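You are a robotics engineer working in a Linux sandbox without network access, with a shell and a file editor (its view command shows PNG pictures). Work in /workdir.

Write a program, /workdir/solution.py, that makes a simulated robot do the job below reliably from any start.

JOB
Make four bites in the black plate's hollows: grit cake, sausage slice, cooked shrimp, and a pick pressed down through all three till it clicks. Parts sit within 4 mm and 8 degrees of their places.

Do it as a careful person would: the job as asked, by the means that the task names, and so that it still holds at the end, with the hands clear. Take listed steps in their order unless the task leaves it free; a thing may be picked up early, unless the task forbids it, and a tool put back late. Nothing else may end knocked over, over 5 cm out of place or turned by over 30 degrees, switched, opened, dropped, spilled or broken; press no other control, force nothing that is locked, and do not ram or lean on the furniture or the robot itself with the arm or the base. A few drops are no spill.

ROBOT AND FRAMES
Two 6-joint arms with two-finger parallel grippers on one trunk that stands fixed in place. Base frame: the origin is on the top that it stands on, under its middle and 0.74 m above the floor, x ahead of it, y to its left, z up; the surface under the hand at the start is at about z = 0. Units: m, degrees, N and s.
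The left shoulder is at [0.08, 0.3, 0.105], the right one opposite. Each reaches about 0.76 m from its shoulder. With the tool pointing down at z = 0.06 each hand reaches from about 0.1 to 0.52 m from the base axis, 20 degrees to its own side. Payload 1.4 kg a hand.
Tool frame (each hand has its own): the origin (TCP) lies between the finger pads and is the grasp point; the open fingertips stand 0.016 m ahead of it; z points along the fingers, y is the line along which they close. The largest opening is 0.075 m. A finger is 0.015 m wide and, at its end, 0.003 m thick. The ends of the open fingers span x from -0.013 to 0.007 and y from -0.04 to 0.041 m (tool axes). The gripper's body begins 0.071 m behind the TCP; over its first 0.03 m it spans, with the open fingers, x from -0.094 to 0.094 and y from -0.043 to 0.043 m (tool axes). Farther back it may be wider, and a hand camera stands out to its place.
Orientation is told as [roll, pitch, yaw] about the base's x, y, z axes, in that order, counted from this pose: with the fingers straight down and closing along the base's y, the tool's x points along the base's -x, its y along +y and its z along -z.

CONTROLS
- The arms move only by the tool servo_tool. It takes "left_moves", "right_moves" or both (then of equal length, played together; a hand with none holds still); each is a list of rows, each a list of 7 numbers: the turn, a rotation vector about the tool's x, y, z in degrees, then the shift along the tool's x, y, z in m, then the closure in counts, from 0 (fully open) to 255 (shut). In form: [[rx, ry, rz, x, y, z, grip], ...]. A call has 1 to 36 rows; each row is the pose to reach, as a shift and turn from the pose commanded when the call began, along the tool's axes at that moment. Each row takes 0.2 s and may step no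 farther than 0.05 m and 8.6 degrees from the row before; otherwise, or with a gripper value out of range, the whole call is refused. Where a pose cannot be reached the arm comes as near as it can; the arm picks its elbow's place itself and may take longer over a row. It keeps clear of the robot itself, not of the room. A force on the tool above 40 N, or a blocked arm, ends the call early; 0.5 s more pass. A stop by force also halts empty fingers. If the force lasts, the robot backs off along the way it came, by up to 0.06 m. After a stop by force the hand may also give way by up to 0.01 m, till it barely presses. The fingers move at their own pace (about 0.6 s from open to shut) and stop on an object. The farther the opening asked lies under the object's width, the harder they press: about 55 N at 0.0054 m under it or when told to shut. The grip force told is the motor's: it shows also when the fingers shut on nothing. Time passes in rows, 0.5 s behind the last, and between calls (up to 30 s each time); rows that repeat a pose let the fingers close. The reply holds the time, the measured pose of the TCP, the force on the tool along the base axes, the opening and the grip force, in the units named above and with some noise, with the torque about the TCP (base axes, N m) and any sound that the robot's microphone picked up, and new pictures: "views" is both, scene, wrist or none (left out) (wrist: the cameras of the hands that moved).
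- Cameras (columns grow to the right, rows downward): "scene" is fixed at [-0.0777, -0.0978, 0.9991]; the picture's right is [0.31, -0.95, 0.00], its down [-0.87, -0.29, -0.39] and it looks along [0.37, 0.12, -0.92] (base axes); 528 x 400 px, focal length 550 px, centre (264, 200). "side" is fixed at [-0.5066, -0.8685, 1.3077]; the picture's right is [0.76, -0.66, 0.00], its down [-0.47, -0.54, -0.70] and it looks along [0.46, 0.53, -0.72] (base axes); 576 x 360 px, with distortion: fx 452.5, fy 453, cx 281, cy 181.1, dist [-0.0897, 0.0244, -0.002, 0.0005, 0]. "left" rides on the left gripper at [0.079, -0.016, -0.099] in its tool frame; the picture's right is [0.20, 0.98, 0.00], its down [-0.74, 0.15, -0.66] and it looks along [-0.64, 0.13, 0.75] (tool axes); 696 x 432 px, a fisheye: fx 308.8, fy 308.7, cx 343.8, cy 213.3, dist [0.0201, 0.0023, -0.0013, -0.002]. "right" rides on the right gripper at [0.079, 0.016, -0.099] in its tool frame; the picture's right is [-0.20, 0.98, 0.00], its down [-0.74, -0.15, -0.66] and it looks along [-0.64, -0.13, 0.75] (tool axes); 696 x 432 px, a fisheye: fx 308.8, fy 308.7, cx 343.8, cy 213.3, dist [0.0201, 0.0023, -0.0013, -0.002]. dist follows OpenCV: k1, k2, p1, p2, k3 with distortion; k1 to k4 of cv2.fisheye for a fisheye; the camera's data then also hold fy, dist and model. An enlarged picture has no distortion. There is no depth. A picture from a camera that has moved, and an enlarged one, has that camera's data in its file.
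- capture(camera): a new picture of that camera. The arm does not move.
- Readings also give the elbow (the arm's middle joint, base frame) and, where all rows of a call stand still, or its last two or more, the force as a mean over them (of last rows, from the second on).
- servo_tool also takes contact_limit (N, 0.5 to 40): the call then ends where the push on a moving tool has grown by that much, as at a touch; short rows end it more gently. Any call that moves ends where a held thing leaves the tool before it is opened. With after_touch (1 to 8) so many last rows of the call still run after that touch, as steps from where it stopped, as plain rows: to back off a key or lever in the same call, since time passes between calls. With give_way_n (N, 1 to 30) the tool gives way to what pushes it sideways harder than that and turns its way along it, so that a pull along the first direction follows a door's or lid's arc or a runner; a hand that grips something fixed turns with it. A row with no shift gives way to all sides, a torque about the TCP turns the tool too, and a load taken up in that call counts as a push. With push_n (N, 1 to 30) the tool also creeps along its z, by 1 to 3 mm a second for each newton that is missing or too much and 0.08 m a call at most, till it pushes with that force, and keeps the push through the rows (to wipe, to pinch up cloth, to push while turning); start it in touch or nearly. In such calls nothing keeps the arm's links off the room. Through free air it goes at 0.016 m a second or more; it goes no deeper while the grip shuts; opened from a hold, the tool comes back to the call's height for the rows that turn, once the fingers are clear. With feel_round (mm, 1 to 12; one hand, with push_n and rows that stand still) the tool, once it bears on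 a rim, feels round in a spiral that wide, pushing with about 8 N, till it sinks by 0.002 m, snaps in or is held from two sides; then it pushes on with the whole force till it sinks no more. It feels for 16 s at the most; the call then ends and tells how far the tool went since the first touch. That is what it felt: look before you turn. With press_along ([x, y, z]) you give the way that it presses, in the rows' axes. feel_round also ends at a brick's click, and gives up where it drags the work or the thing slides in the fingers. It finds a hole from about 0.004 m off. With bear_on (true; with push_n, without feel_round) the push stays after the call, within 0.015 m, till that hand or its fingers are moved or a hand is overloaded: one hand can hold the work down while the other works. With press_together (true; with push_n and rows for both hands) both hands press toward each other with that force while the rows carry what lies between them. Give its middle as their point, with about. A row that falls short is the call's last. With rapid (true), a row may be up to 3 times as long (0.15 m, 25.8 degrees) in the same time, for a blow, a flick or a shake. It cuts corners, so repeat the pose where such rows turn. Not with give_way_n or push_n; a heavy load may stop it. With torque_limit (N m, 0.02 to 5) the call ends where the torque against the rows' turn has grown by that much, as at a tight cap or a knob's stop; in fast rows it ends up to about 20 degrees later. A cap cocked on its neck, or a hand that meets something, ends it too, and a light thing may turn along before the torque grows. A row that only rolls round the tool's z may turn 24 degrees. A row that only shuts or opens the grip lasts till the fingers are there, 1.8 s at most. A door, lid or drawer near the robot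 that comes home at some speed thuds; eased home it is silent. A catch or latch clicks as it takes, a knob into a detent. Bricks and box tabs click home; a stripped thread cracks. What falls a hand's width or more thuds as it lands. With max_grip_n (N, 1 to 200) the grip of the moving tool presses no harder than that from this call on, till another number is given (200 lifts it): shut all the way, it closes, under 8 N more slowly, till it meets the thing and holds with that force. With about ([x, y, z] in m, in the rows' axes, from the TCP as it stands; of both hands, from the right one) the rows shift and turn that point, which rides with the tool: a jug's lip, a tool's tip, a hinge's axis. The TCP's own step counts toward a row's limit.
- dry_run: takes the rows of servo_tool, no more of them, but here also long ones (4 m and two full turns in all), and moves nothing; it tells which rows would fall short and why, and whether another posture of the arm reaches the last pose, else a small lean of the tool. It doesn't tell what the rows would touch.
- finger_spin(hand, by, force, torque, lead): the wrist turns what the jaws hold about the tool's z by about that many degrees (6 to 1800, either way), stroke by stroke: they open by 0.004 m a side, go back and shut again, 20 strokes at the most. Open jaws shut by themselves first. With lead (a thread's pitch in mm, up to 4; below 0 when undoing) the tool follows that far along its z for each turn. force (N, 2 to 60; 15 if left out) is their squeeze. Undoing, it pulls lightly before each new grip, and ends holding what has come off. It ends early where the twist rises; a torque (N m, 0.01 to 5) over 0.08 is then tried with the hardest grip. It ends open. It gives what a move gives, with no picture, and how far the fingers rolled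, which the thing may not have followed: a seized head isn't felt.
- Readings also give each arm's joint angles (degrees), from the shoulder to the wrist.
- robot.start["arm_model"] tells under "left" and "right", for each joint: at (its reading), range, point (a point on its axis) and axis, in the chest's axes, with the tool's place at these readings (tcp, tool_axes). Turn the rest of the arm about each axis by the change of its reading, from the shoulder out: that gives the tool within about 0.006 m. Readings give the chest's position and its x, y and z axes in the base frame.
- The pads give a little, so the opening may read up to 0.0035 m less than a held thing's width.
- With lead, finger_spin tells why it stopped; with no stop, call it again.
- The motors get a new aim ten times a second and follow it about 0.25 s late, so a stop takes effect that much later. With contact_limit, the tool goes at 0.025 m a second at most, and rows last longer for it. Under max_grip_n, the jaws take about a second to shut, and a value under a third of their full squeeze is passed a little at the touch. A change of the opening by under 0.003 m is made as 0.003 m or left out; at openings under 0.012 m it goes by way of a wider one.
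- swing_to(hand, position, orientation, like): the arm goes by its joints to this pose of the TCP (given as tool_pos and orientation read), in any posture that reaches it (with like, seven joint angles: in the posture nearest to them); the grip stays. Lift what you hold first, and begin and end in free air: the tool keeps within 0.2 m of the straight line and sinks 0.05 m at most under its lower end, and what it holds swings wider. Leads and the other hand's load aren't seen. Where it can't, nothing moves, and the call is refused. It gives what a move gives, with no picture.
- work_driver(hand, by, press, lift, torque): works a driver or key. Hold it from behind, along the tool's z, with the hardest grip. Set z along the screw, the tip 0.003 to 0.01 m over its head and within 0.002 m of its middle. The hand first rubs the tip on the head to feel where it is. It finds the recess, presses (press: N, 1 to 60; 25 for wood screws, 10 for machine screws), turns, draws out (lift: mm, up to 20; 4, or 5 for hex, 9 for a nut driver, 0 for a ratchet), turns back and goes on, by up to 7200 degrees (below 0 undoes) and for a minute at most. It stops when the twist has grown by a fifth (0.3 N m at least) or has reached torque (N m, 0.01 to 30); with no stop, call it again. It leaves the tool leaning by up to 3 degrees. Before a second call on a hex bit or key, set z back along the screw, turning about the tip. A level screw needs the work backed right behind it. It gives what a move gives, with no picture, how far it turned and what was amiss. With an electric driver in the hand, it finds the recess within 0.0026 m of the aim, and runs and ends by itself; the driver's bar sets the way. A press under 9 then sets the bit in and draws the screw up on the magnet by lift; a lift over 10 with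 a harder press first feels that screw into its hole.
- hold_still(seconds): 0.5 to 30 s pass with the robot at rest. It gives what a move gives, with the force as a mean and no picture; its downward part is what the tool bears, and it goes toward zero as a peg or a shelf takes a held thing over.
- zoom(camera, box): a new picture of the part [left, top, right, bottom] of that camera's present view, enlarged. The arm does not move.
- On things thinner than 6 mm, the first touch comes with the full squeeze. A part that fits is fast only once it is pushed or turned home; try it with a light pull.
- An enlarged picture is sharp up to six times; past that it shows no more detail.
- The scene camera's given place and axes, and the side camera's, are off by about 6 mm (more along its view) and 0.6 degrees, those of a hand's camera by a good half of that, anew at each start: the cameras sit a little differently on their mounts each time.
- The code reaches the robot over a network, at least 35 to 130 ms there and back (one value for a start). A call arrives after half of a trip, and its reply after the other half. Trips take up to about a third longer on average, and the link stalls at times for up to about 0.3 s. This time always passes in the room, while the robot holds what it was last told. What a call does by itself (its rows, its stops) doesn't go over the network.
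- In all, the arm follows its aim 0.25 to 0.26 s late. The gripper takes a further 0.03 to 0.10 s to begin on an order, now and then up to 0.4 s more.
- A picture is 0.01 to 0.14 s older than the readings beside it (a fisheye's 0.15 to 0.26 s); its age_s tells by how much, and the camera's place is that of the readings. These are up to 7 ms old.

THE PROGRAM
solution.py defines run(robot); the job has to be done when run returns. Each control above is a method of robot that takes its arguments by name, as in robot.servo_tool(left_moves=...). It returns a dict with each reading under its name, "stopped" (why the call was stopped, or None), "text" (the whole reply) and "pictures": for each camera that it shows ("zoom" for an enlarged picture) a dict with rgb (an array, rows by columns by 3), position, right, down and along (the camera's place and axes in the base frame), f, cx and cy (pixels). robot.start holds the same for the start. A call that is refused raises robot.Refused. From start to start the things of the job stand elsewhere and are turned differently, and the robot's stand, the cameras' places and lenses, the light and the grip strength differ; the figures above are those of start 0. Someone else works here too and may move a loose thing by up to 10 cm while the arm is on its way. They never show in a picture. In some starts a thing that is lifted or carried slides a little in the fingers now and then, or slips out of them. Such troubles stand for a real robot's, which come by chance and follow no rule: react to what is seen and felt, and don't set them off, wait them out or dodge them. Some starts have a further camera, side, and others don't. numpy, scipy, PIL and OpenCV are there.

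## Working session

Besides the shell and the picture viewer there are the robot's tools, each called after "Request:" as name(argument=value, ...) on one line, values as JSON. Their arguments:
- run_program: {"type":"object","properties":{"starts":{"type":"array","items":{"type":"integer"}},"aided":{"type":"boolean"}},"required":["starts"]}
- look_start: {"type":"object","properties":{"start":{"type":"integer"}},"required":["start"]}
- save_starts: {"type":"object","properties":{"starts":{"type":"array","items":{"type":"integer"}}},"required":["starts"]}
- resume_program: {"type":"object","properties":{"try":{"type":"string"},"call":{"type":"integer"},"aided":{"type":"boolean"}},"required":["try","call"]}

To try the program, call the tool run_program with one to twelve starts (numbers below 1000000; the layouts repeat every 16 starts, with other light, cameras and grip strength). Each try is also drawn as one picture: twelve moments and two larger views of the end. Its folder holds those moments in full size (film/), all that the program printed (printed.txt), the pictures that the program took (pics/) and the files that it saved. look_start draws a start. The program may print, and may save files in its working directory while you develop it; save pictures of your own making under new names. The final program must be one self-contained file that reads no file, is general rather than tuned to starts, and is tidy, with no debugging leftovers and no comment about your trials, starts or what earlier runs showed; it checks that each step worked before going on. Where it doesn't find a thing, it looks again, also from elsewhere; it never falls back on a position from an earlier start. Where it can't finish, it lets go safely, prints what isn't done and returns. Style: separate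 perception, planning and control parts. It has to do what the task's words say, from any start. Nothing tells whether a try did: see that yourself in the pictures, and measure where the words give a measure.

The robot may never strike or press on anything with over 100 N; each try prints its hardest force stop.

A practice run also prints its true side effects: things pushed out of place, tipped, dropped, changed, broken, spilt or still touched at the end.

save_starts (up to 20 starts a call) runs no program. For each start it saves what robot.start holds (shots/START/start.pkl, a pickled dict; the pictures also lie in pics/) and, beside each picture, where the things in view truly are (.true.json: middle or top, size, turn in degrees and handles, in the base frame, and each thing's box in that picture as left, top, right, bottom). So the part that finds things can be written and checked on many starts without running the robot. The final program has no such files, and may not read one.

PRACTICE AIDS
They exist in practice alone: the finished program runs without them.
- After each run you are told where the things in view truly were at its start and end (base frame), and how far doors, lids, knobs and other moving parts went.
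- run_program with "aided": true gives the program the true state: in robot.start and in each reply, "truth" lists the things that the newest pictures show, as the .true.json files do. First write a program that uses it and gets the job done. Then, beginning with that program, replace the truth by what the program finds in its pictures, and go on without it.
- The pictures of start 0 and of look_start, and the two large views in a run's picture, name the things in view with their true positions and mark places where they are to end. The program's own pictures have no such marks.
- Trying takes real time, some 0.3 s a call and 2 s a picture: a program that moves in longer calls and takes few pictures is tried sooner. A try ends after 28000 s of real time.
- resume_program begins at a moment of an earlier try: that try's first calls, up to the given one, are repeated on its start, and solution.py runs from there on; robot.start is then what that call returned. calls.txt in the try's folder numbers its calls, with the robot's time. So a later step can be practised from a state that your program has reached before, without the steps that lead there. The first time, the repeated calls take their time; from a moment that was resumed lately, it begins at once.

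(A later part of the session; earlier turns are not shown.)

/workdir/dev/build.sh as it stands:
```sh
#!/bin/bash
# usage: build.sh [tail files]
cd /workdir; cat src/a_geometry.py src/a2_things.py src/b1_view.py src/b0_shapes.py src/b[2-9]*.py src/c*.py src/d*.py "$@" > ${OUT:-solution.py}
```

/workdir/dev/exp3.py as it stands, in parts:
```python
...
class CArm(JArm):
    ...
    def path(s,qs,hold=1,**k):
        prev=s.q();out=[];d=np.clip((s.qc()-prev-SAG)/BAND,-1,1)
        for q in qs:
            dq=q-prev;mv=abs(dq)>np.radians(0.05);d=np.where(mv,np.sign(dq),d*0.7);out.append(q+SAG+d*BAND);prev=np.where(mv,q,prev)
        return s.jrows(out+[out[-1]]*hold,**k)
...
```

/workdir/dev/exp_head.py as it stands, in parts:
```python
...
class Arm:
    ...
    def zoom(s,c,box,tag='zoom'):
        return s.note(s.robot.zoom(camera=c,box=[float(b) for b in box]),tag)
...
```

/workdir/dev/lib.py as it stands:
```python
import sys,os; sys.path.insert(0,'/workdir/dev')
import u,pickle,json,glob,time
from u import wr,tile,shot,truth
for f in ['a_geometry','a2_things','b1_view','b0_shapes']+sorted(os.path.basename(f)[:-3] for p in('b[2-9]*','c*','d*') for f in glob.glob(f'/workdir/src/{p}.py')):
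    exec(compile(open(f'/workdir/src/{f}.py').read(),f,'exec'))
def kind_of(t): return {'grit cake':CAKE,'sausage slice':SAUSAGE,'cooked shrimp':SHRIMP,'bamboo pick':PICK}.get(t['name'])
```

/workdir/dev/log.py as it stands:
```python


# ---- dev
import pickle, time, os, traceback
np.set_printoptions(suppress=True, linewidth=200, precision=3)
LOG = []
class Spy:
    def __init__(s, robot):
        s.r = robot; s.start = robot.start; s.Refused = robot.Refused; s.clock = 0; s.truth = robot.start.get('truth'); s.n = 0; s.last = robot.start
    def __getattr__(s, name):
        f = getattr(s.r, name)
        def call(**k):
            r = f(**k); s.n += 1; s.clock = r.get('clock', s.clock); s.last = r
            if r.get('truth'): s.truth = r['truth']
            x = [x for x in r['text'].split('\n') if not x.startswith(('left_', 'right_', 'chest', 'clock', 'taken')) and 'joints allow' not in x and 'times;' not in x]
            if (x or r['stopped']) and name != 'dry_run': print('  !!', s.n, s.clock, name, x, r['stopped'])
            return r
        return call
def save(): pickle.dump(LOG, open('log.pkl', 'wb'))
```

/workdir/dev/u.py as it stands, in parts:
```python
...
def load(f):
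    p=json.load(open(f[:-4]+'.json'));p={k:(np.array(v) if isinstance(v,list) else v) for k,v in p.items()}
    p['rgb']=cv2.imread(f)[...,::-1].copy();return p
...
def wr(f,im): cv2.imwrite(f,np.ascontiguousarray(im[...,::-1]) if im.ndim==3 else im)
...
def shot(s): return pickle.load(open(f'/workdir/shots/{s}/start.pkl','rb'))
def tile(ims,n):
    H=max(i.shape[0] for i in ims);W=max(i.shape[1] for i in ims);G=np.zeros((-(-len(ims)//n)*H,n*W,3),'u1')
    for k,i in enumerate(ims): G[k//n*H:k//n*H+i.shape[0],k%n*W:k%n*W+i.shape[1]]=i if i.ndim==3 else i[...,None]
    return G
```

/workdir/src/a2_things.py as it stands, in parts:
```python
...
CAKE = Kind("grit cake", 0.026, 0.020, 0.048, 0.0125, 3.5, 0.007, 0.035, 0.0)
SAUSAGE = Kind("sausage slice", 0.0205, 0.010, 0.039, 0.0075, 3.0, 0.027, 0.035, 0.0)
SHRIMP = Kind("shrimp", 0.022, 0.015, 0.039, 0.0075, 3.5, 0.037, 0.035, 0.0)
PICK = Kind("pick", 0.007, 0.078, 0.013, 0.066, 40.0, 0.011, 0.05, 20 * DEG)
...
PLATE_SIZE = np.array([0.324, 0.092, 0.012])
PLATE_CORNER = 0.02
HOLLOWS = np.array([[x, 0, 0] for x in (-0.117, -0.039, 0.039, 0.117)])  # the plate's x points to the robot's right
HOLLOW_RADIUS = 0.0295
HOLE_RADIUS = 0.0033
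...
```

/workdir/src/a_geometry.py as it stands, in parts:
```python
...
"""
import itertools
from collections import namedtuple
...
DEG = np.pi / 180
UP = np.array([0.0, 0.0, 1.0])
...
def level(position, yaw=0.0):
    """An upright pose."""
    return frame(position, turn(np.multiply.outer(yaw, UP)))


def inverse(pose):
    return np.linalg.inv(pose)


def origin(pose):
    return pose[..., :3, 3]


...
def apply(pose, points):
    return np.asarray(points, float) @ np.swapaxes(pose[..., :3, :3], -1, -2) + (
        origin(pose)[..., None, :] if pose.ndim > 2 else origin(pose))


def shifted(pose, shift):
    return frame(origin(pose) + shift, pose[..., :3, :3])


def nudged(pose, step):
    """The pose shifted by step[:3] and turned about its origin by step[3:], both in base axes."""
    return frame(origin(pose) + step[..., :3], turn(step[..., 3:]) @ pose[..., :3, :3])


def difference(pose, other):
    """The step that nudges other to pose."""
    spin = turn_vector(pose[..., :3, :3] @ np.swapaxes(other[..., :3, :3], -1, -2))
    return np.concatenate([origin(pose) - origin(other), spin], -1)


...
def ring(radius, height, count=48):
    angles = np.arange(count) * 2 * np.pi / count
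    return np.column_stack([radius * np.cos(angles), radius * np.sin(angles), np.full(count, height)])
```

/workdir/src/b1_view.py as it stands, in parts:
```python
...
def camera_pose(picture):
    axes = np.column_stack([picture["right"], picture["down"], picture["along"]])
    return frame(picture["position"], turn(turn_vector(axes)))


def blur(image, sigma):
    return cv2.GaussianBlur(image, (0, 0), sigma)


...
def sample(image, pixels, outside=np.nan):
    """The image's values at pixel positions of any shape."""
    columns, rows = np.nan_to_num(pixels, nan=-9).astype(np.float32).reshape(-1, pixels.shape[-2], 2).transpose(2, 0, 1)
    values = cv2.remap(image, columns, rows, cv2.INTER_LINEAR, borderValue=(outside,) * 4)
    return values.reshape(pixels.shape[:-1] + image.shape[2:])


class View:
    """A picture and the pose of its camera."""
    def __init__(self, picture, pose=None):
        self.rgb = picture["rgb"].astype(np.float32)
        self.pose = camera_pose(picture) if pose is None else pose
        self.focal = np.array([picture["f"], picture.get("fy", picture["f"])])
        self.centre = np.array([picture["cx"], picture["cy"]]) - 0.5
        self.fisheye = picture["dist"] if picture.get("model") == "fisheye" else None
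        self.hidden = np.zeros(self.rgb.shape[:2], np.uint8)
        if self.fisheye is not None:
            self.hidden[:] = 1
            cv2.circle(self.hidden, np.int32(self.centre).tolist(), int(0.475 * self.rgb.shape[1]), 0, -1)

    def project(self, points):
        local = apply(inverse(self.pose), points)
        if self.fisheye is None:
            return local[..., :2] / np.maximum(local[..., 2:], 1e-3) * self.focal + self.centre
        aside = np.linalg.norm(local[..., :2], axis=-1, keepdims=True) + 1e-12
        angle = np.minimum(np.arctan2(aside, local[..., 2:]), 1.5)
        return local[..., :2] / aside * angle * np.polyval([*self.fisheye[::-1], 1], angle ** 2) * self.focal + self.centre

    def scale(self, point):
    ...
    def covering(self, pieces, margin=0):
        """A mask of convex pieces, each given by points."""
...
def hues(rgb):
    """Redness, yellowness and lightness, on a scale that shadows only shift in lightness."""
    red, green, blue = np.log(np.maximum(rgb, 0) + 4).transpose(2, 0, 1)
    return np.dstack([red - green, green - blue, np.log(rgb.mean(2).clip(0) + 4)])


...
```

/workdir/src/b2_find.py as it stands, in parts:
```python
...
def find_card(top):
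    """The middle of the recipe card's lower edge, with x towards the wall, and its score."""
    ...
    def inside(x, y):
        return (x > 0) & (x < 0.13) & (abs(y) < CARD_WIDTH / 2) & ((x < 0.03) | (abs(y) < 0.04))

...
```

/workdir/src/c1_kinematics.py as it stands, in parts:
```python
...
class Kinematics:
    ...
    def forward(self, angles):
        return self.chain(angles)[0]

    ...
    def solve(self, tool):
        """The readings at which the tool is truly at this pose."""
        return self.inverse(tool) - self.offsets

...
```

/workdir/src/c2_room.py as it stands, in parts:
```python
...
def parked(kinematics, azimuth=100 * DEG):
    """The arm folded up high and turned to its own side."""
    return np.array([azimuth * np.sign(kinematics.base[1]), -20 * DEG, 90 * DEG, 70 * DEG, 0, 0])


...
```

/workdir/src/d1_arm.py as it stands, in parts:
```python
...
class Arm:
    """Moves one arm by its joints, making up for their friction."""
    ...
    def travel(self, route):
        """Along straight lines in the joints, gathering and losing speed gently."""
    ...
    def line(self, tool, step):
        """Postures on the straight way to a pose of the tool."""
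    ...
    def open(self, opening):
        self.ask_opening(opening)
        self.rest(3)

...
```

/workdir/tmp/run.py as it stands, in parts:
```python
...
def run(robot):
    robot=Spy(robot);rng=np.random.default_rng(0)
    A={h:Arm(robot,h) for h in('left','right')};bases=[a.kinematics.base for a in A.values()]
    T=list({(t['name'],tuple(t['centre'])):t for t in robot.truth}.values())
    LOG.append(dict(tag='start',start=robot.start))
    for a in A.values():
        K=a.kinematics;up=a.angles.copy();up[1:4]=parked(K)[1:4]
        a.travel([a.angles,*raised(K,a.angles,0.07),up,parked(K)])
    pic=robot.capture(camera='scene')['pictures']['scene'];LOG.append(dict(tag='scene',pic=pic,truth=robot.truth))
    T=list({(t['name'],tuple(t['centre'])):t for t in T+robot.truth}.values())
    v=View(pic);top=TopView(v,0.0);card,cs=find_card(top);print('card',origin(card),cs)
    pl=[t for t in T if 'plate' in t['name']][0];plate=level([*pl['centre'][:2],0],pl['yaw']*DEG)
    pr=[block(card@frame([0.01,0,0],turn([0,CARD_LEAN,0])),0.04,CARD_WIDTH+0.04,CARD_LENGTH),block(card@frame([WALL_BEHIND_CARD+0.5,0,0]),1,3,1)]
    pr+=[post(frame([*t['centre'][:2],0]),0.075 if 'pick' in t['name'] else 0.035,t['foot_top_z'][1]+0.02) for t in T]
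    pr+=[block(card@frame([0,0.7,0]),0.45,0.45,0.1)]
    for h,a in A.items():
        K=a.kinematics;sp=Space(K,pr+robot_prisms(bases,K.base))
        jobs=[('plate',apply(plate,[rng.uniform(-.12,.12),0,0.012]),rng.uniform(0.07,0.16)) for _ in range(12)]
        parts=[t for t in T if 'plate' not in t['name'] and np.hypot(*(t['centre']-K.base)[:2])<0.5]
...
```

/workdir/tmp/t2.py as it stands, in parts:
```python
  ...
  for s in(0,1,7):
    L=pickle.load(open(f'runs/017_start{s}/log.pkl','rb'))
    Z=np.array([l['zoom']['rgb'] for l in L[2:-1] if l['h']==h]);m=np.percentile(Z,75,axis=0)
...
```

View /workdir/tmp/a.png

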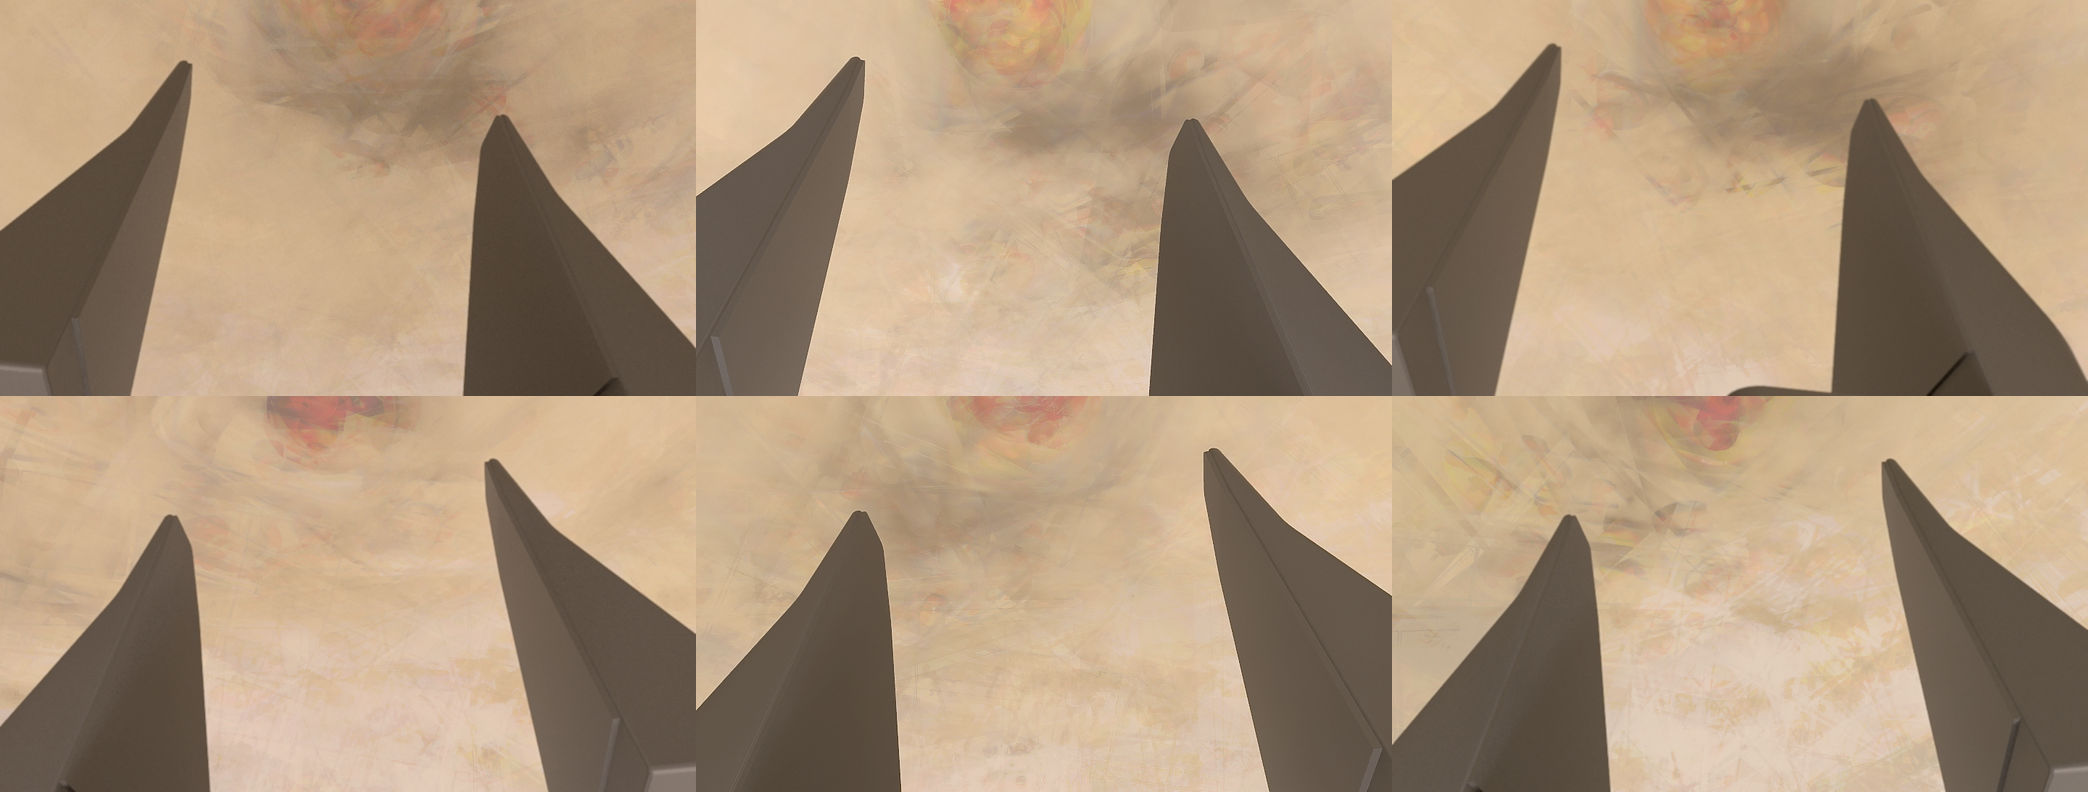

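View /workdir/tmp/b.png

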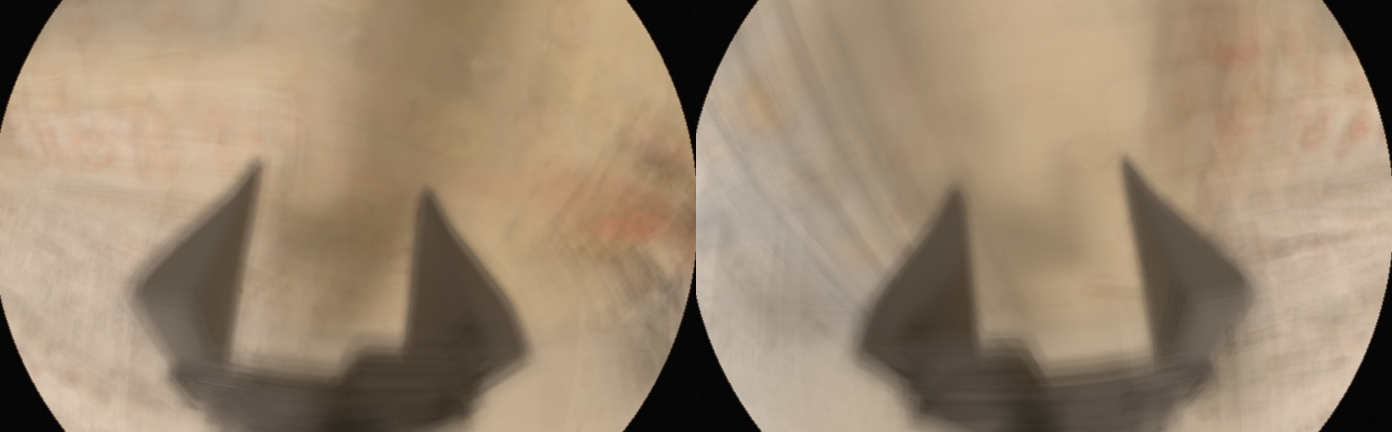

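```bash
cd /workdir; cat > src/b0_shapes.py <<'E'


class Shape:
    """A thing as convex pieces, each given by points, and the rims of its dark holes.

    colour weighs redness, yellowness and lightness so that the thing stands out by about 1.
    """

    def __init__(self, pieces, colour, step, rims=()):
        self.pieces, self.colour, self.step, self.rims = pieces, np.array(colour, float), step, rims

    def edges(self, view, pose):
        """Points on its edges in its own frame, the outward normals in the picture and the colour inside."""
        eye = origin(inverse(pose) @ view.pose)
        ahead = np.vstack(self.pieces).mean(0) - eye
        aside = np.cross(ahead, np.eye(3)[abs(ahead).argmin()])
        axes = np.array([aside, np.cross(ahead, aside), ahead])

        def flat(points):
            local = (points - eye) @ (axes / np.linalg.norm(axes, axis=1)[:, None]).T
            return local[:, :2] / local[:, 2:]

        hulls = [piece[cv2.convexHull(np.float32(flat(piece) * 1e3), returnPoints=False)[:, 0]] for piece in self.pieces]
        points, tangents = np.concatenate([self.walk(hull) for hull in hulls], axis=1)
        free, spots = np.ones(len(points), bool), flat(points)
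        for hull in map(flat, hulls):
            sides, offsets = np.roll(hull, -1, 0) - hull, spots[:, None] - hull
            depth = (sides[:, 0] * offsets[..., 1] - sides[:, 1] * offsets[..., 0]) / np.linalg.norm(sides, axis=1)
            free &= depth.min(1) < 1e-5
        points, tangents = np.concatenate([[points[free], tangents[free]], *(self.walk(rim[::-1]) for rim in self.rims)], axis=1)
        along = view.project(apply(pose, points + 1e-4 * tangents)) - view.project(apply(pose, points))
        normals = along[:, ::-1] * [1, -1] / (np.linalg.norm(along, axis=1, keepdims=True) + 1e-12)
        return points, normals, np.where(np.arange(len(points))[:, None] < free.sum(), self.colour, DARK)

    def walk(self, corners):
        """Evenly spaced points round a closed line, and its direction at each."""
        sides = np.roll(corners, -1, 0) - corners
        lengths = np.linalg.norm(sides, axis=1)
        marks = np.arange(self.step / 2, lengths.sum(), self.step)
        side = np.searchsorted(np.cumsum(lengths), marks)
        tangents = sides[side] / lengths[side, None]
        return corners[side] + (marks - np.cumsum(lengths)[side] + lengths[side])[:, None] * tangents, tangents

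    def solid(self, pose):
        return [apply(pose, piece) for piece in self.pieces]


def lathe(profile, squash=1.0):
    """Points on a round body, from pairs of radius and height."""
    return np.vstack([ring(*pair) for pair in profile]) * [1, squash, 1]


def ball(x, y, z, radius):
    return lathe([(radius * np.cos(angle), radius * np.sin(angle)) for angle in np.linspace(-70, 70, 8) * DEG])[::3] + [x, y, z]


def plate_body():
    half = PLATE_SIZE[:2] / 2 - PLATE_CORNER
    body = lathe([(PLATE_CORNER, 0), (PLATE_CORNER, PLATE_SIZE[2])])
    return np.vstack([body + [x * half[0], y * half[1], 0] for x in (-1, 1) for y in (-1, 1)])


DARK = np.array([0, 0, -4.0])
# A shrimp as a row of balls (x, y, z, radius) round its curl, from the head to the tail fan; it opens towards x.
SHRIMP_BALLS = np.array([[0.0145 * np.cos(a * DEG), 0.0145 * np.sin(a * DEG), r, r] for a, r in zip(np.linspace(45, 295, 12), np.interp(np.linspace(0, 1, 12), [0, .15, .5, 1], [.0068, .0075, .0065, .0032]))] + [[0.0155, -0.0165, 0.004, 0.006]])

PLATE_SHAPE = Shape([plate_body()], (-3, -3, 0), 0.004, [ring(HOLLOW_RADIUS, PLATE_SIZE[2]) + hollow for hollow in HOLLOWS])
SHAPES = {
    CAKE: Shape([lathe([(0.0245, 0), (0.0258, 0.003), (0.0258, 0.017), (0.0245, 0.020)])], (-1, 4, 0), 0.0015, [ring(HOLE_RADIUS, CAKE.height)]),
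    SAUSAGE: Shape([lathe([(0.021, 0), (0.021, 0.010)], 0.96)], (3, 0, 0), 0.0015, [ring(HOLE_RADIUS, SAUSAGE.height)]),
    SHRIMP: Shape([np.vstack([ball(*first), ball(*second)]) for first, second in zip(SHRIMP_BALLS, SHRIMP_BALLS[1:])], (3, 2, 0), 0.0015),
    PICK: Shape([lathe([(0.004, 0.060), (0.007, 0.064), (0.007, 0.074), (0.004, 0.078)])], (2, 0, 0), 0.001),
}
E
cat > src/b3_fit.py <<'E'


# A measured pose, the weights that turn a step away from it into misfit, and the share of its edges that were met.
Fit = namedtuple("Fit", "pose weights support")


def find_edges(view, pixels, normals, colours, reach):
    """How far out along each normal the thing's colour ends, and how plainly."""
    smooth = np.clip(reach / 8, 1.0, 2.0)
    offsets = np.arange(-reach - 2.5 * smooth, reach + 2.5 * smooth, 0.5)
    spots = pixels[:, None] + offsets[:, None] * normals[:, None]
    profiles = np.sum(sample(view.colours, spots) * colours[:, None], -1)
    steps = -gaussian_filter1d(profiles, 2 * smooth, order=1, truncate=2.5) * 6 * smooth
    best = np.argmax(np.nan_to_num(steps) * np.clip(1 - (offsets / (reach + 1)) ** 2 / 2, 0, 1) * (abs(offsets) <= reach), axis=1)
    each = np.arange(len(best))
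    sharp = np.linalg.norm(gaussian_filter1d(sample(view.rgb, spots), 1.6, axis=1, order=1, truncate=2.5), axis=-1)
    peak = np.argmax(np.nan_to_num(sharp) * (abs(offsets - offsets[best, None]) <= 1.5), axis=1).clip(1, len(offsets) - 2)
    before, top, after = (sharp[each, peak + index] for index in (-1, 0, 1))
    between = np.clip(0.25 * (after - before) / np.maximum(2 * top - before - after, 1e-6), -0.25, 0.25)
    return offsets[peak] + between, np.nan_to_num(steps[each, best] + 0 * between)


def search(view, shape, pose, reach, turns=(0.0,)):
    """The pose, shifted within its level plane and turned, at which the shape's edges match best; and the match."""
    step = max(reach / 16, 0.001)
    marks = np.arange(-reach, reach + step / 2, step)
    shifts = np.array([(x, y, 0) for x in marks for y in marks if np.hypot(x, y) <= reach + step / 2])
    gap = max(0.7 * step * view.scale(origin(pose)), 2.0)
    best = -np.inf, pose
    for angle in turns:
        turned = nudged(pose, np.r_[0, 0, 0, angle * UP])
        points, normals, colours = (values[::2] for values in shape.edges(view, turned))
        pixels = view.project(apply(turned, points) + shifts[:, None])
        steps = np.sum((sample(view.colours, pixels - gap * normals) - sample(view.colours, pixels + gap * normals)) * colours, -1)
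        matches = np.nansum(np.tanh(1.5 * steps), axis=1) / (np.isfinite(steps).sum(1) + 0.25 * len(points))
        if matches.max() > best[0]:
            best = matches.max(), shifted(turned, shifts[matches.argmax()])
    return best[1], best[0]


def refine(view, shape, pose, spread, reaches=(10, 6, 4, 3, 3), expected=None):
    """Fits the shape's edges to the picture's, keeping within about spread (shift, turn) of the expected pose."""
    expected = pose if expected is None else expected
    for reach in reaches:
        points, normals, colours = shape.edges(view, pose)
        pixels = view.project(apply(pose, points))
        offsets, strengths = find_edges(view, pixels, normals, colours, reach)
        met = strengths > 0.25
        moved = view.project(apply(nudged(pose, 1e-5 * np.eye(6)), points))
        motion = np.sum((moved - pixels) * normals, -1).T[met] / 1e-5
        noise, step = max(reach / 4, 1.0), np.zeros(6)
        for scale in (4, 2, 1, 1, 1):
            trust = 1 / (1 + ((offsets[met] - motion @ step) / (scale * noise)) ** 2) / (2 * noise) ** 2
            information = motion.T @ (motion * trust[:, None])
            pull = motion.T @ (trust * offsets[met]) + difference(expected, pose) / spread ** 2
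            step = np.linalg.solve(information + np.diag(1 / spread ** 2), pull)
        pose = nudged(pose, step)
    in_view = np.isfinite(sample(view.colours, pixels[:, None] + [[-5], [5]] * normals[:, None])).all((1, 2))
    support = np.sum(in_view[met] & (abs(offsets[met] - motion @ step) < 2.5)) / (in_view.sum() + 0.1 * len(points))
    values, vectors = np.linalg.eigh(information)
    return Fit(pose, np.sqrt(values.clip(0))[:, None] * vectors.T, support)


def spread(sideways, upright, tilt_by, turn_by):
    return np.array([sideways, sideways, upright, tilt_by * DEG, tilt_by * DEG, turn_by * DEG])
E
python - <<'E'
import re
s=open('/workdir/src/b1_view.py').read()
s=s.replace('''            cv2.circle(self.hidden, np.int32(self.centre).tolist(), int(0.475 * self.rgb.shape[1]), 0, -1)
''','''            cv2.circle(self.hidden, np.int32(self.centre).tolist(), int(0.475 * self.rgb.shape[1]), 0, -1)
        self.colours = np.where(self.hidden[..., None], np.nan, hues(blur(self.rgb, 0.8)))

    def without(self, pieces, margin=3):
        """The same view with what these pieces cover left out."""
        view = copy.copy(self)
        view.hidden = self.hidden | self.covering(pieces, margin)
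        view.colours = np.where(view.hidden[..., None], np.nan, self.colours)
        return view
''')
open('/workdir/src/b1_view.py','w').write(s)
s=open('/workdir/src/a_geometry.py').read()
s=s.replace('import itertools','import copy\nimport itertools')
open('/workdir/src/a_geometry.py','w').write(s)
E
cat > tmp/fing.py <<'E'
import sys; sys.path.insert(0,"/workdir/dev")
from lib import *
# finger silhouettes -> sections
D=[]
for h in('left','right'):
  for s in(0,1,7):
    L=pickle.load(open(f'runs/017_start{s}/log.pkl','rb'));Z=[l for l in L[2:-1] if l['h']==h]
    class R: start=L[0]['start']
    a=Arm(R,h)
    for key in('zoom','fish'):
        m=np.percentile([l[key]['rgb'] for l in Z],80,axis=0).astype('f4')
        D.append((len(D)//2,View({**Z[0][key],'rgb':m},a.mount),key))
    print(h,origin(a.mount)*1e3,a.mount[:3,:3].round(3).tolist())
pickle.dump(D,open('tmp/fing.pkl','wb'))
def pieces(S,op=0.075):
    sec=[np.array([[xf,0,z],[xb,0,z],[xf-ch,t,z],[xb,t*tb,z]]) for z,xf,xb,t,ch,tb in S]
    P=[np.vstack(p)+[0,op/2,0] for p in zip(sec,sec[1:])]
    return P+[p*[1,-1,1] for p in P]
S0=np.array([[16,6,-6,3,0,1],[0,6,-19,7,0,1],[-20,7,-36,14,0,1],[-45,8,-64,28,0,1],[-62,9,-85,42,0,1]])*[1e-3,1e-3,1e-3,1e-3,1e-3,1]
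ims=[]
for i,v,key in D[:2]+D[6:8]:
    im=(255*(v.rgb/255)**.6).astype('u1');p,n,c=Shape(pieces(S0),DARK,0.001).edges(v,np.eye(4))
    for q,nn in zip(v.project(p),n): cv2.line(im,np.int32(q).tolist(),np.int32(q+3*nn).tolist(),(0,255,0),1)
    ims.append(im[-420:])
wr('tmp/a.png',tile(ims,2))
E
python tmp/fing.py
```

```text
left [ 79.432 -16.298 -99.049] [[0.202, -0.738, -0.644], [0.979, 0.152, 0.133], [-0.001, -0.657, 0.754]]
left [ 79.    -16.57  -98.767] [[0.203, -0.739, -0.643], [0.979, 0.154, 0.133], [0.001, -0.656, 0.754]]
left [ 79.22  -16.843 -98.724] [[0.204, -0.737, -0.645], [0.979, 0.154, 0.134], [0.001, -0.658, 0.753]]
right [ 78.653  15.917 -99.555] [[-0.204, -0.738, -0.643], [0.979, -0.153, -0.135], [0.001, -0.657, 0.754]]
right [ 78.988  17.101 -99.657] [[-0.202, -0.739, -0.643], [0.979, -0.152, -0.133], [0.0, -0.657, 0.754]]
right [ 78.232  15.909 -99.59 ] [[-0.202, -0.737, -0.645], [0.979, -0.152, -0.133], [-0.0, -0.658, 0.753]]
```

View /workdir/tmp/a.png

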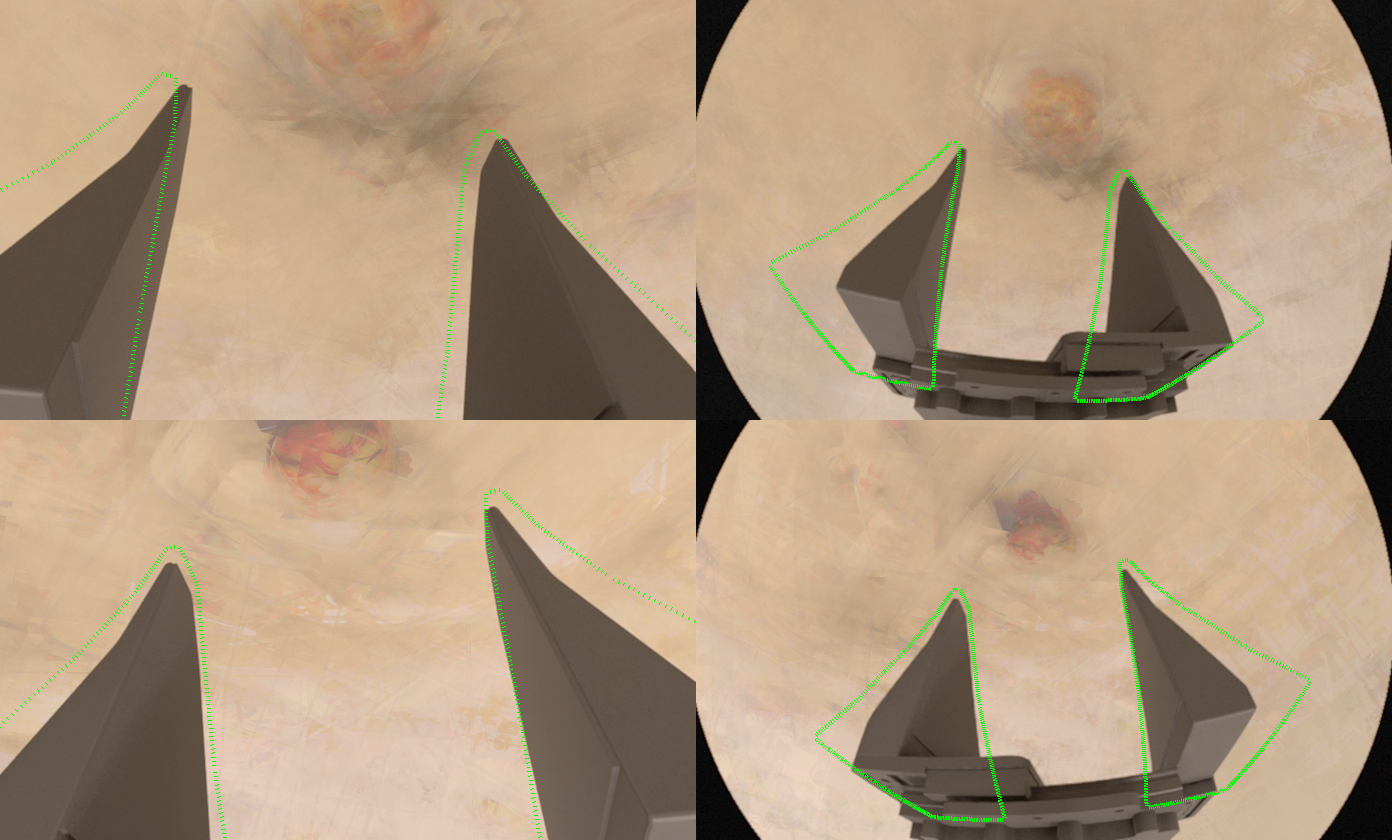

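```bash
cd /workdir; cat > tmp/fing2.py <<'E'
import sys; sys.path.insert(0,"/workdir/dev")
from lib import *
from scipy.ndimage import distance_transform_edt as edt
cv2.setNumThreads(1)
for s in(0,1):
    L=pickle.load(open(f'runs/017_start{s}/log.pkl','rb'))
    class R: start=L[0]['start']
    for h in('left','right'):
        a=Arm(R,h);M=np.array([inverse(a.kinematics.forward(l['angles']))@camera_pose(l['zoom']) for l in L[2:-1] if l['h']==h]);d=difference(M,a.mount)*[1e3,1e3,1e3,1/DEG,1/DEG,1/DEG]
        print(h,(origin(M).mean(0)*1e3).round(2),d.mean(0).round(2),d.std(0).round(2))
D=pickle.load(open('tmp/fing.pkl','rb'))
def pieces(S,op=0.075):
    sec=[np.array([[xf,0,z],[xb,0,z],[xf,t,z],[xb,t,z]]) for z,xf,xb,t in S]
    P=[np.vstack(p)+[0,op/2,0] for p in zip(sec,sec[1:])]
    return P+[p*[1,-1,1] for p in P]
SD=[]
for i,v,key in D:
    g=v.rgb.mean(2);th=(np.percentile(g[300:400,300:400],30)+np.percentile(g[v.covering(pieces(np.array([[0,0,-10,3],[-20,-8,-30,5]])*1e-3))>0],50))/2*0.92
    m=g<th;sd=(edt(~m)-edt(m));sd=(sd-0.5*np.sign(sd)).astype('f4')
    if key=='fish': sd[315:]=np.nan
    SD.append(blur(sd,0.7))
S0=np.array([[16,4,-6,3],[0,2,-16,6],[-20,-4,-36,14],[-45,-12,-64,25],[-62,-18,-80,30]])*1e-3
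x=np.r_[S0.ravel(),np.zeros(36)]
for it,sc in enumerate((10,6,4,2,1,1,.5,.5)):
    S=x[:20].reshape(5,4);E=[]
    V=np.vstack(pieces(S))
    for i,v,key in D:
        p,n,c=Shape(pieces(S),DARK,0.001).edges(v,nudged(np.eye(4),x[20+6*i:26+6*i]))
        # barycentric on the nearest vertex pair
        I,J=np.triu_indices(len(V),1);ok=np.linalg.norm(V[I]-V[J],axis=1)>1e-6;ok&=(I//8==J//8);I,J=I[ok],J[ok];d=V[J]-V[I]
        t=np.clip(((p[:,None]-V[I])*d).sum(-1)/(d*d).sum(-1),0,1);k=np.linalg.norm(V[I]+t[...,None]*d-p[:,None],axis=-1).argmin(1)
        E.append((I[k],J[k],t[np.arange(len(p)),k][:,None],np.where(p[:,2]>-0.01,1,0.4)))
    def f(x):
        V=np.vstack(pieces(x[:20].reshape(5,4)));r=[]
        for (i,v,key),sd,(I,J,t,w) in zip(D,SD,E):
            r.append(w*np.nan_to_num(sample(sd,v.project(apply(nudged(np.eye(4),x[20+6*i:26+6*i]),V[I]*(1-t)+V[J]*t)))))
        return np.r_[np.concatenate(r)/sc,(x[:20]-S0.ravel())/np.r_[.0001,[0.01]*19],(x[20:].reshape(6,6)/([.003]*3+[.3*DEG]*3)).ravel()]
    def jac(x):
        f0=f(x);return np.array([(f(x+2e-4*e)-f(x-2e-4*e))/4e-4 for e in np.eye(len(x))]).T
    r=least_squares(f,x,jac,loss='soft_l1',x_scale=1e-3,max_nfev=5);x=r.x;print(np.percentile(abs(r.fun[:-56])*sc,[50,90]))
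print((x[:20].reshape(5,4)*1e3).round(1).tolist());print(x[20:].reshape(6,6)*[1e3,1e3,1e3,1/DEG,1/DEG,1/DEG])
ims=[]
for i,v,key in D[:2]+D[6:8]:
    im=(255*(v.rgb/255)**.6).astype('u1');T=nudged(np.eye(4),x[20+6*i:26+6*i]);p,n,c=Shape(pieces(x[:20].reshape(5,4)),DARK,0.001).edges(v,T)
    for q in v.project(apply(T,p)): cv2.circle(im,np.int32(q+.5).tolist(),0,(0,255,0),1)
    ims.append(im[-420:])
wr('tmp/a.png',tile(ims,2))
E
python tmp/fing2.py
```

```text
left [ 79.17 -16.52 -98.98] [-0.26 -0.22  0.07  0.02  0.01 -0.02] [0.25 0.28 0.16 0.04 0.04 0.03]
right [ 78.97  16.03 -99.52] [ 0.32  0.11  0.04 -0.02 -0.01 -0.02] [0.41 0.29 0.17 0.05 0.04 0.03]
left [ 78.82 -16.47 -98.68] [-0.18  0.1   0.09 -0.05 -0.06  0.  ] [0.28 0.24 0.15 0.06 0.04 0.04]
right [ 78.73  16.93 -99.33] [-0.26 -0.17  0.32  0.03 -0.    0.03] [0.56 0.45 0.2  0.04 0.06 0.03]
[0.   5.86]
[0.    3.974]
[0.   3.54]
[0.    3.707]
[0.    4.157]
[0.    3.945]
[0.   3.97]
[0.   3.97]
[[16.2, -2.9, -12.9, 0.4], [10.1, 1.5, -20.5, 0.5], [8.9, -2.5, -21.3, 2.7], [-51.7, 5.4, -65.4, 14.0], [-80.8, -21.9, -80.0, 0.3]]
[[  7.679   3.739  -1.195  -0.102  -0.101   0.106]
 [ 10.551  -0.908  -6.308  -0.566  -0.089   0.287]
 [-11.097   2.936 -45.668  27.976  -0.184 -10.012]
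 [  6.989  -0.74   -3.706   0.725   0.109   0.081]
 [ 14.276   3.57  -11.948   0.327  -0.138  -0.179]
 [  6.962  -1.589  -8.858  -0.173  -1.329  -4.845]]
```

View /workdir/tmp/a.png

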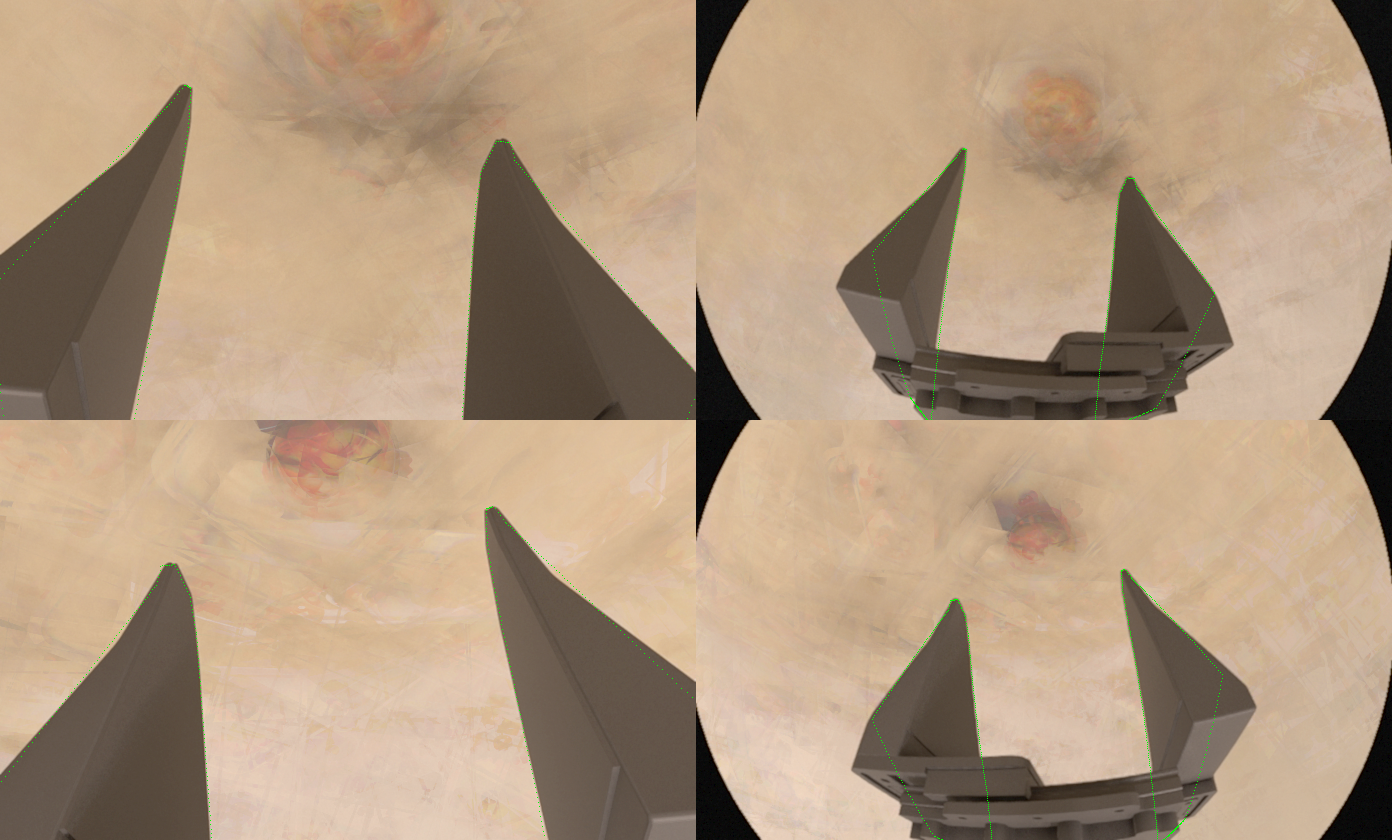

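```bash
cd /workdir; python - <<'E'
s=open('tmp/fing2.py').read()
s=s[:s.index("for s in(0,1):")]+s[s.index("D=pickle.load"):]
s=s.replace("    if key=='fish': sd[315:]=np.nan\n","")
s=s.replace("        # barycentric","        q=v.project(p);p=p[(q[:,0]>25)&(q[:,0]<670)&(q[:,1]<(300 if key=='fish' else 670))&(p[:,2]>-0.061)]\n        # barycentric")
s=s.replace("np.nan_to_num(sample(sd,v.project(apply(nudged(np.eye(4),x[20+6*i:26+6*i]),V[I]*(1-t)+V[J]*t))))","sample(sd,v.project(apply(nudged(np.eye(4),x[20+6*i:26+6*i]),V[I]*(1-t)+V[J]*t)).clip(0,694),0)")
s=s.replace("[[16,4,-6,3],[0,2,-16,6],[-20,-4,-36,14],[-45,-12,-64,25],[-62,-18,-80,30]]","[[16,3,-7,3],[0,0,-16,5],[-20,-5,-32,12],[-50,-12,-60,24],[-62,-16,-70,26]]").replace("[0.01]*19","[0.003]*19").replace("np.concatenate(r)/sc","np.concatenate(r)/sc/3").replace("*sc,[50","*sc*3,[50")
s=s.replace("loss='soft_l1',","")
s=s.replace("r=[]\n","r=[];soft=lambda r:np.sign(r)*np.sqrt(2*(np.sqrt(1+(r/sc)**2)-1))*sc\n").replace("np.concatenate(r)/sc/3","soft(np.concatenate(r))/sc/3")
open('tmp/fing2.py','w').write(s)
E
python tmp/fing2.py
```

```text
[ 2.441 16.309]
[ 1.714 11.558]
[1.445 8.967]
[1.1   6.658]
[0.854 4.822]
[0.888 4.743]
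[0.831 3.122]
[1.265 3.208]
[[15.8, -10.0, -14.0, 4.0], [7.5, -4.4, -27.8, 0.5], [-5.7, -9.7, -36.5, 7.4], [-9.5, -9.5, -23.7, 9.0], [-38.7, -6.5, -70.0, 16.7]]
[[ 13.195   4.075   1.348   0.122   0.182   0.008]
 [ 15.971  -0.58   -3.133  -0.117  -0.027   0.216]
 [-50.842  -6.561 -46.499   0.426  -0.388  -0.993]
 [ 11.963  -1.119  -1.143  -0.168   0.246   0.25 ]
 [ 19.718   3.329  -8.502  -0.019  -0.236  -0.018]
 [ 10.525  -0.422  -1.268  -0.195   0.152  -0.902]]
```

View /workdir/tmp/a.png

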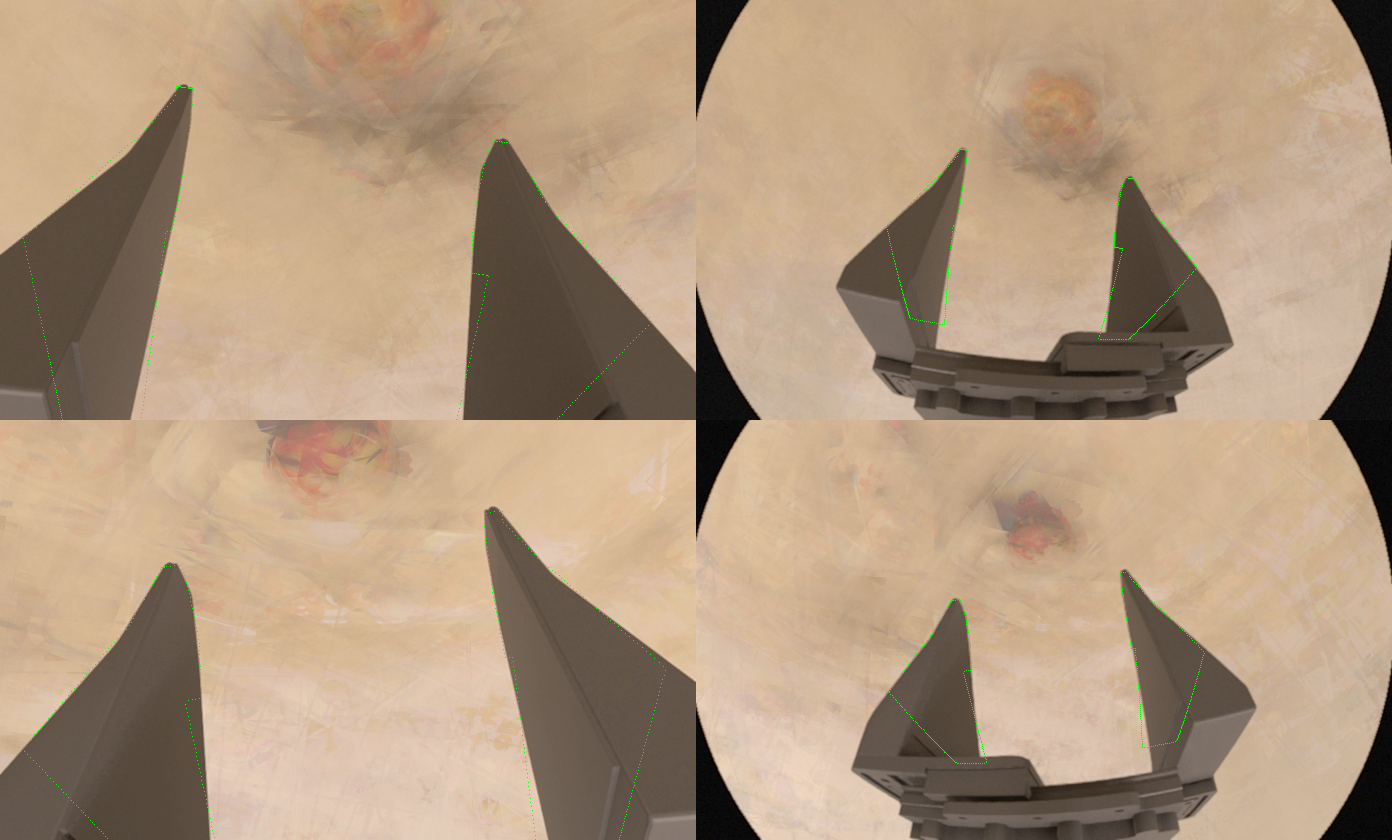

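```bash
cd /workdir; python - <<'E'
s=open('tmp/run.py').read()
s=s.replace("""    pic=robot.capture(camera='scene')['pictures']['scene'];LOG.append(dict(tag='scene',pic=pic,truth=robot.truth))
""","""    pic=robot.capture(camera='scene')['pictures']['scene'];LOG.append(dict(tag='scene',pic=pic,truth=robot.truth));LOG[-1]['more']=[];LOG[-1]['fing']=[]
    for az in(150,40,100):
        for a in A.values(): a.travel([a.angles,parked(a.kinematics,az*DEG)])
        LOG[-1]['more'].append((az,[a.angles for a in A.values()],robot.capture(camera='scene')['pictures']['scene'],robot.capture(camera='side')['pictures']['side'] if 'side' in robot.start['pictures'] else None,{h:robot.capture(camera=h)['pictures'][h] for h in A}))
    for h,a in A.items():
        for op in(0.013,0.039,0.055,0.075):
            a.open(op);LOG[-1]['fing'].append((h,a.opening,a.angles,robot.capture(camera=h)['pictures'][h],robot.zoom(camera=h,box=[200,20,500,320])['pictures']['zoom']))
""").replace("robot.truth}.values())\n    v=View","robot.truth}.values())\n    v=View")
s=s.replace("card,cs=find_card(top);","card,cs=find_card(top);card=card if origin(card)[0]>0.3 else level([0.55,0.2,0]);")
open('tmp/run.py','w').write(s)
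E
dev/build.sh dev/log.py tmp/run.py; python - <<'E'
import sys; sys.path.insert(0,"/workdir/dev")
from lib import *
wr('tmp/a.png',tile([shot(s)['pictures']['scene']['rgb'] for s in(2,4,12,15,18,34)],3))
E
```

```text
(no output)
```

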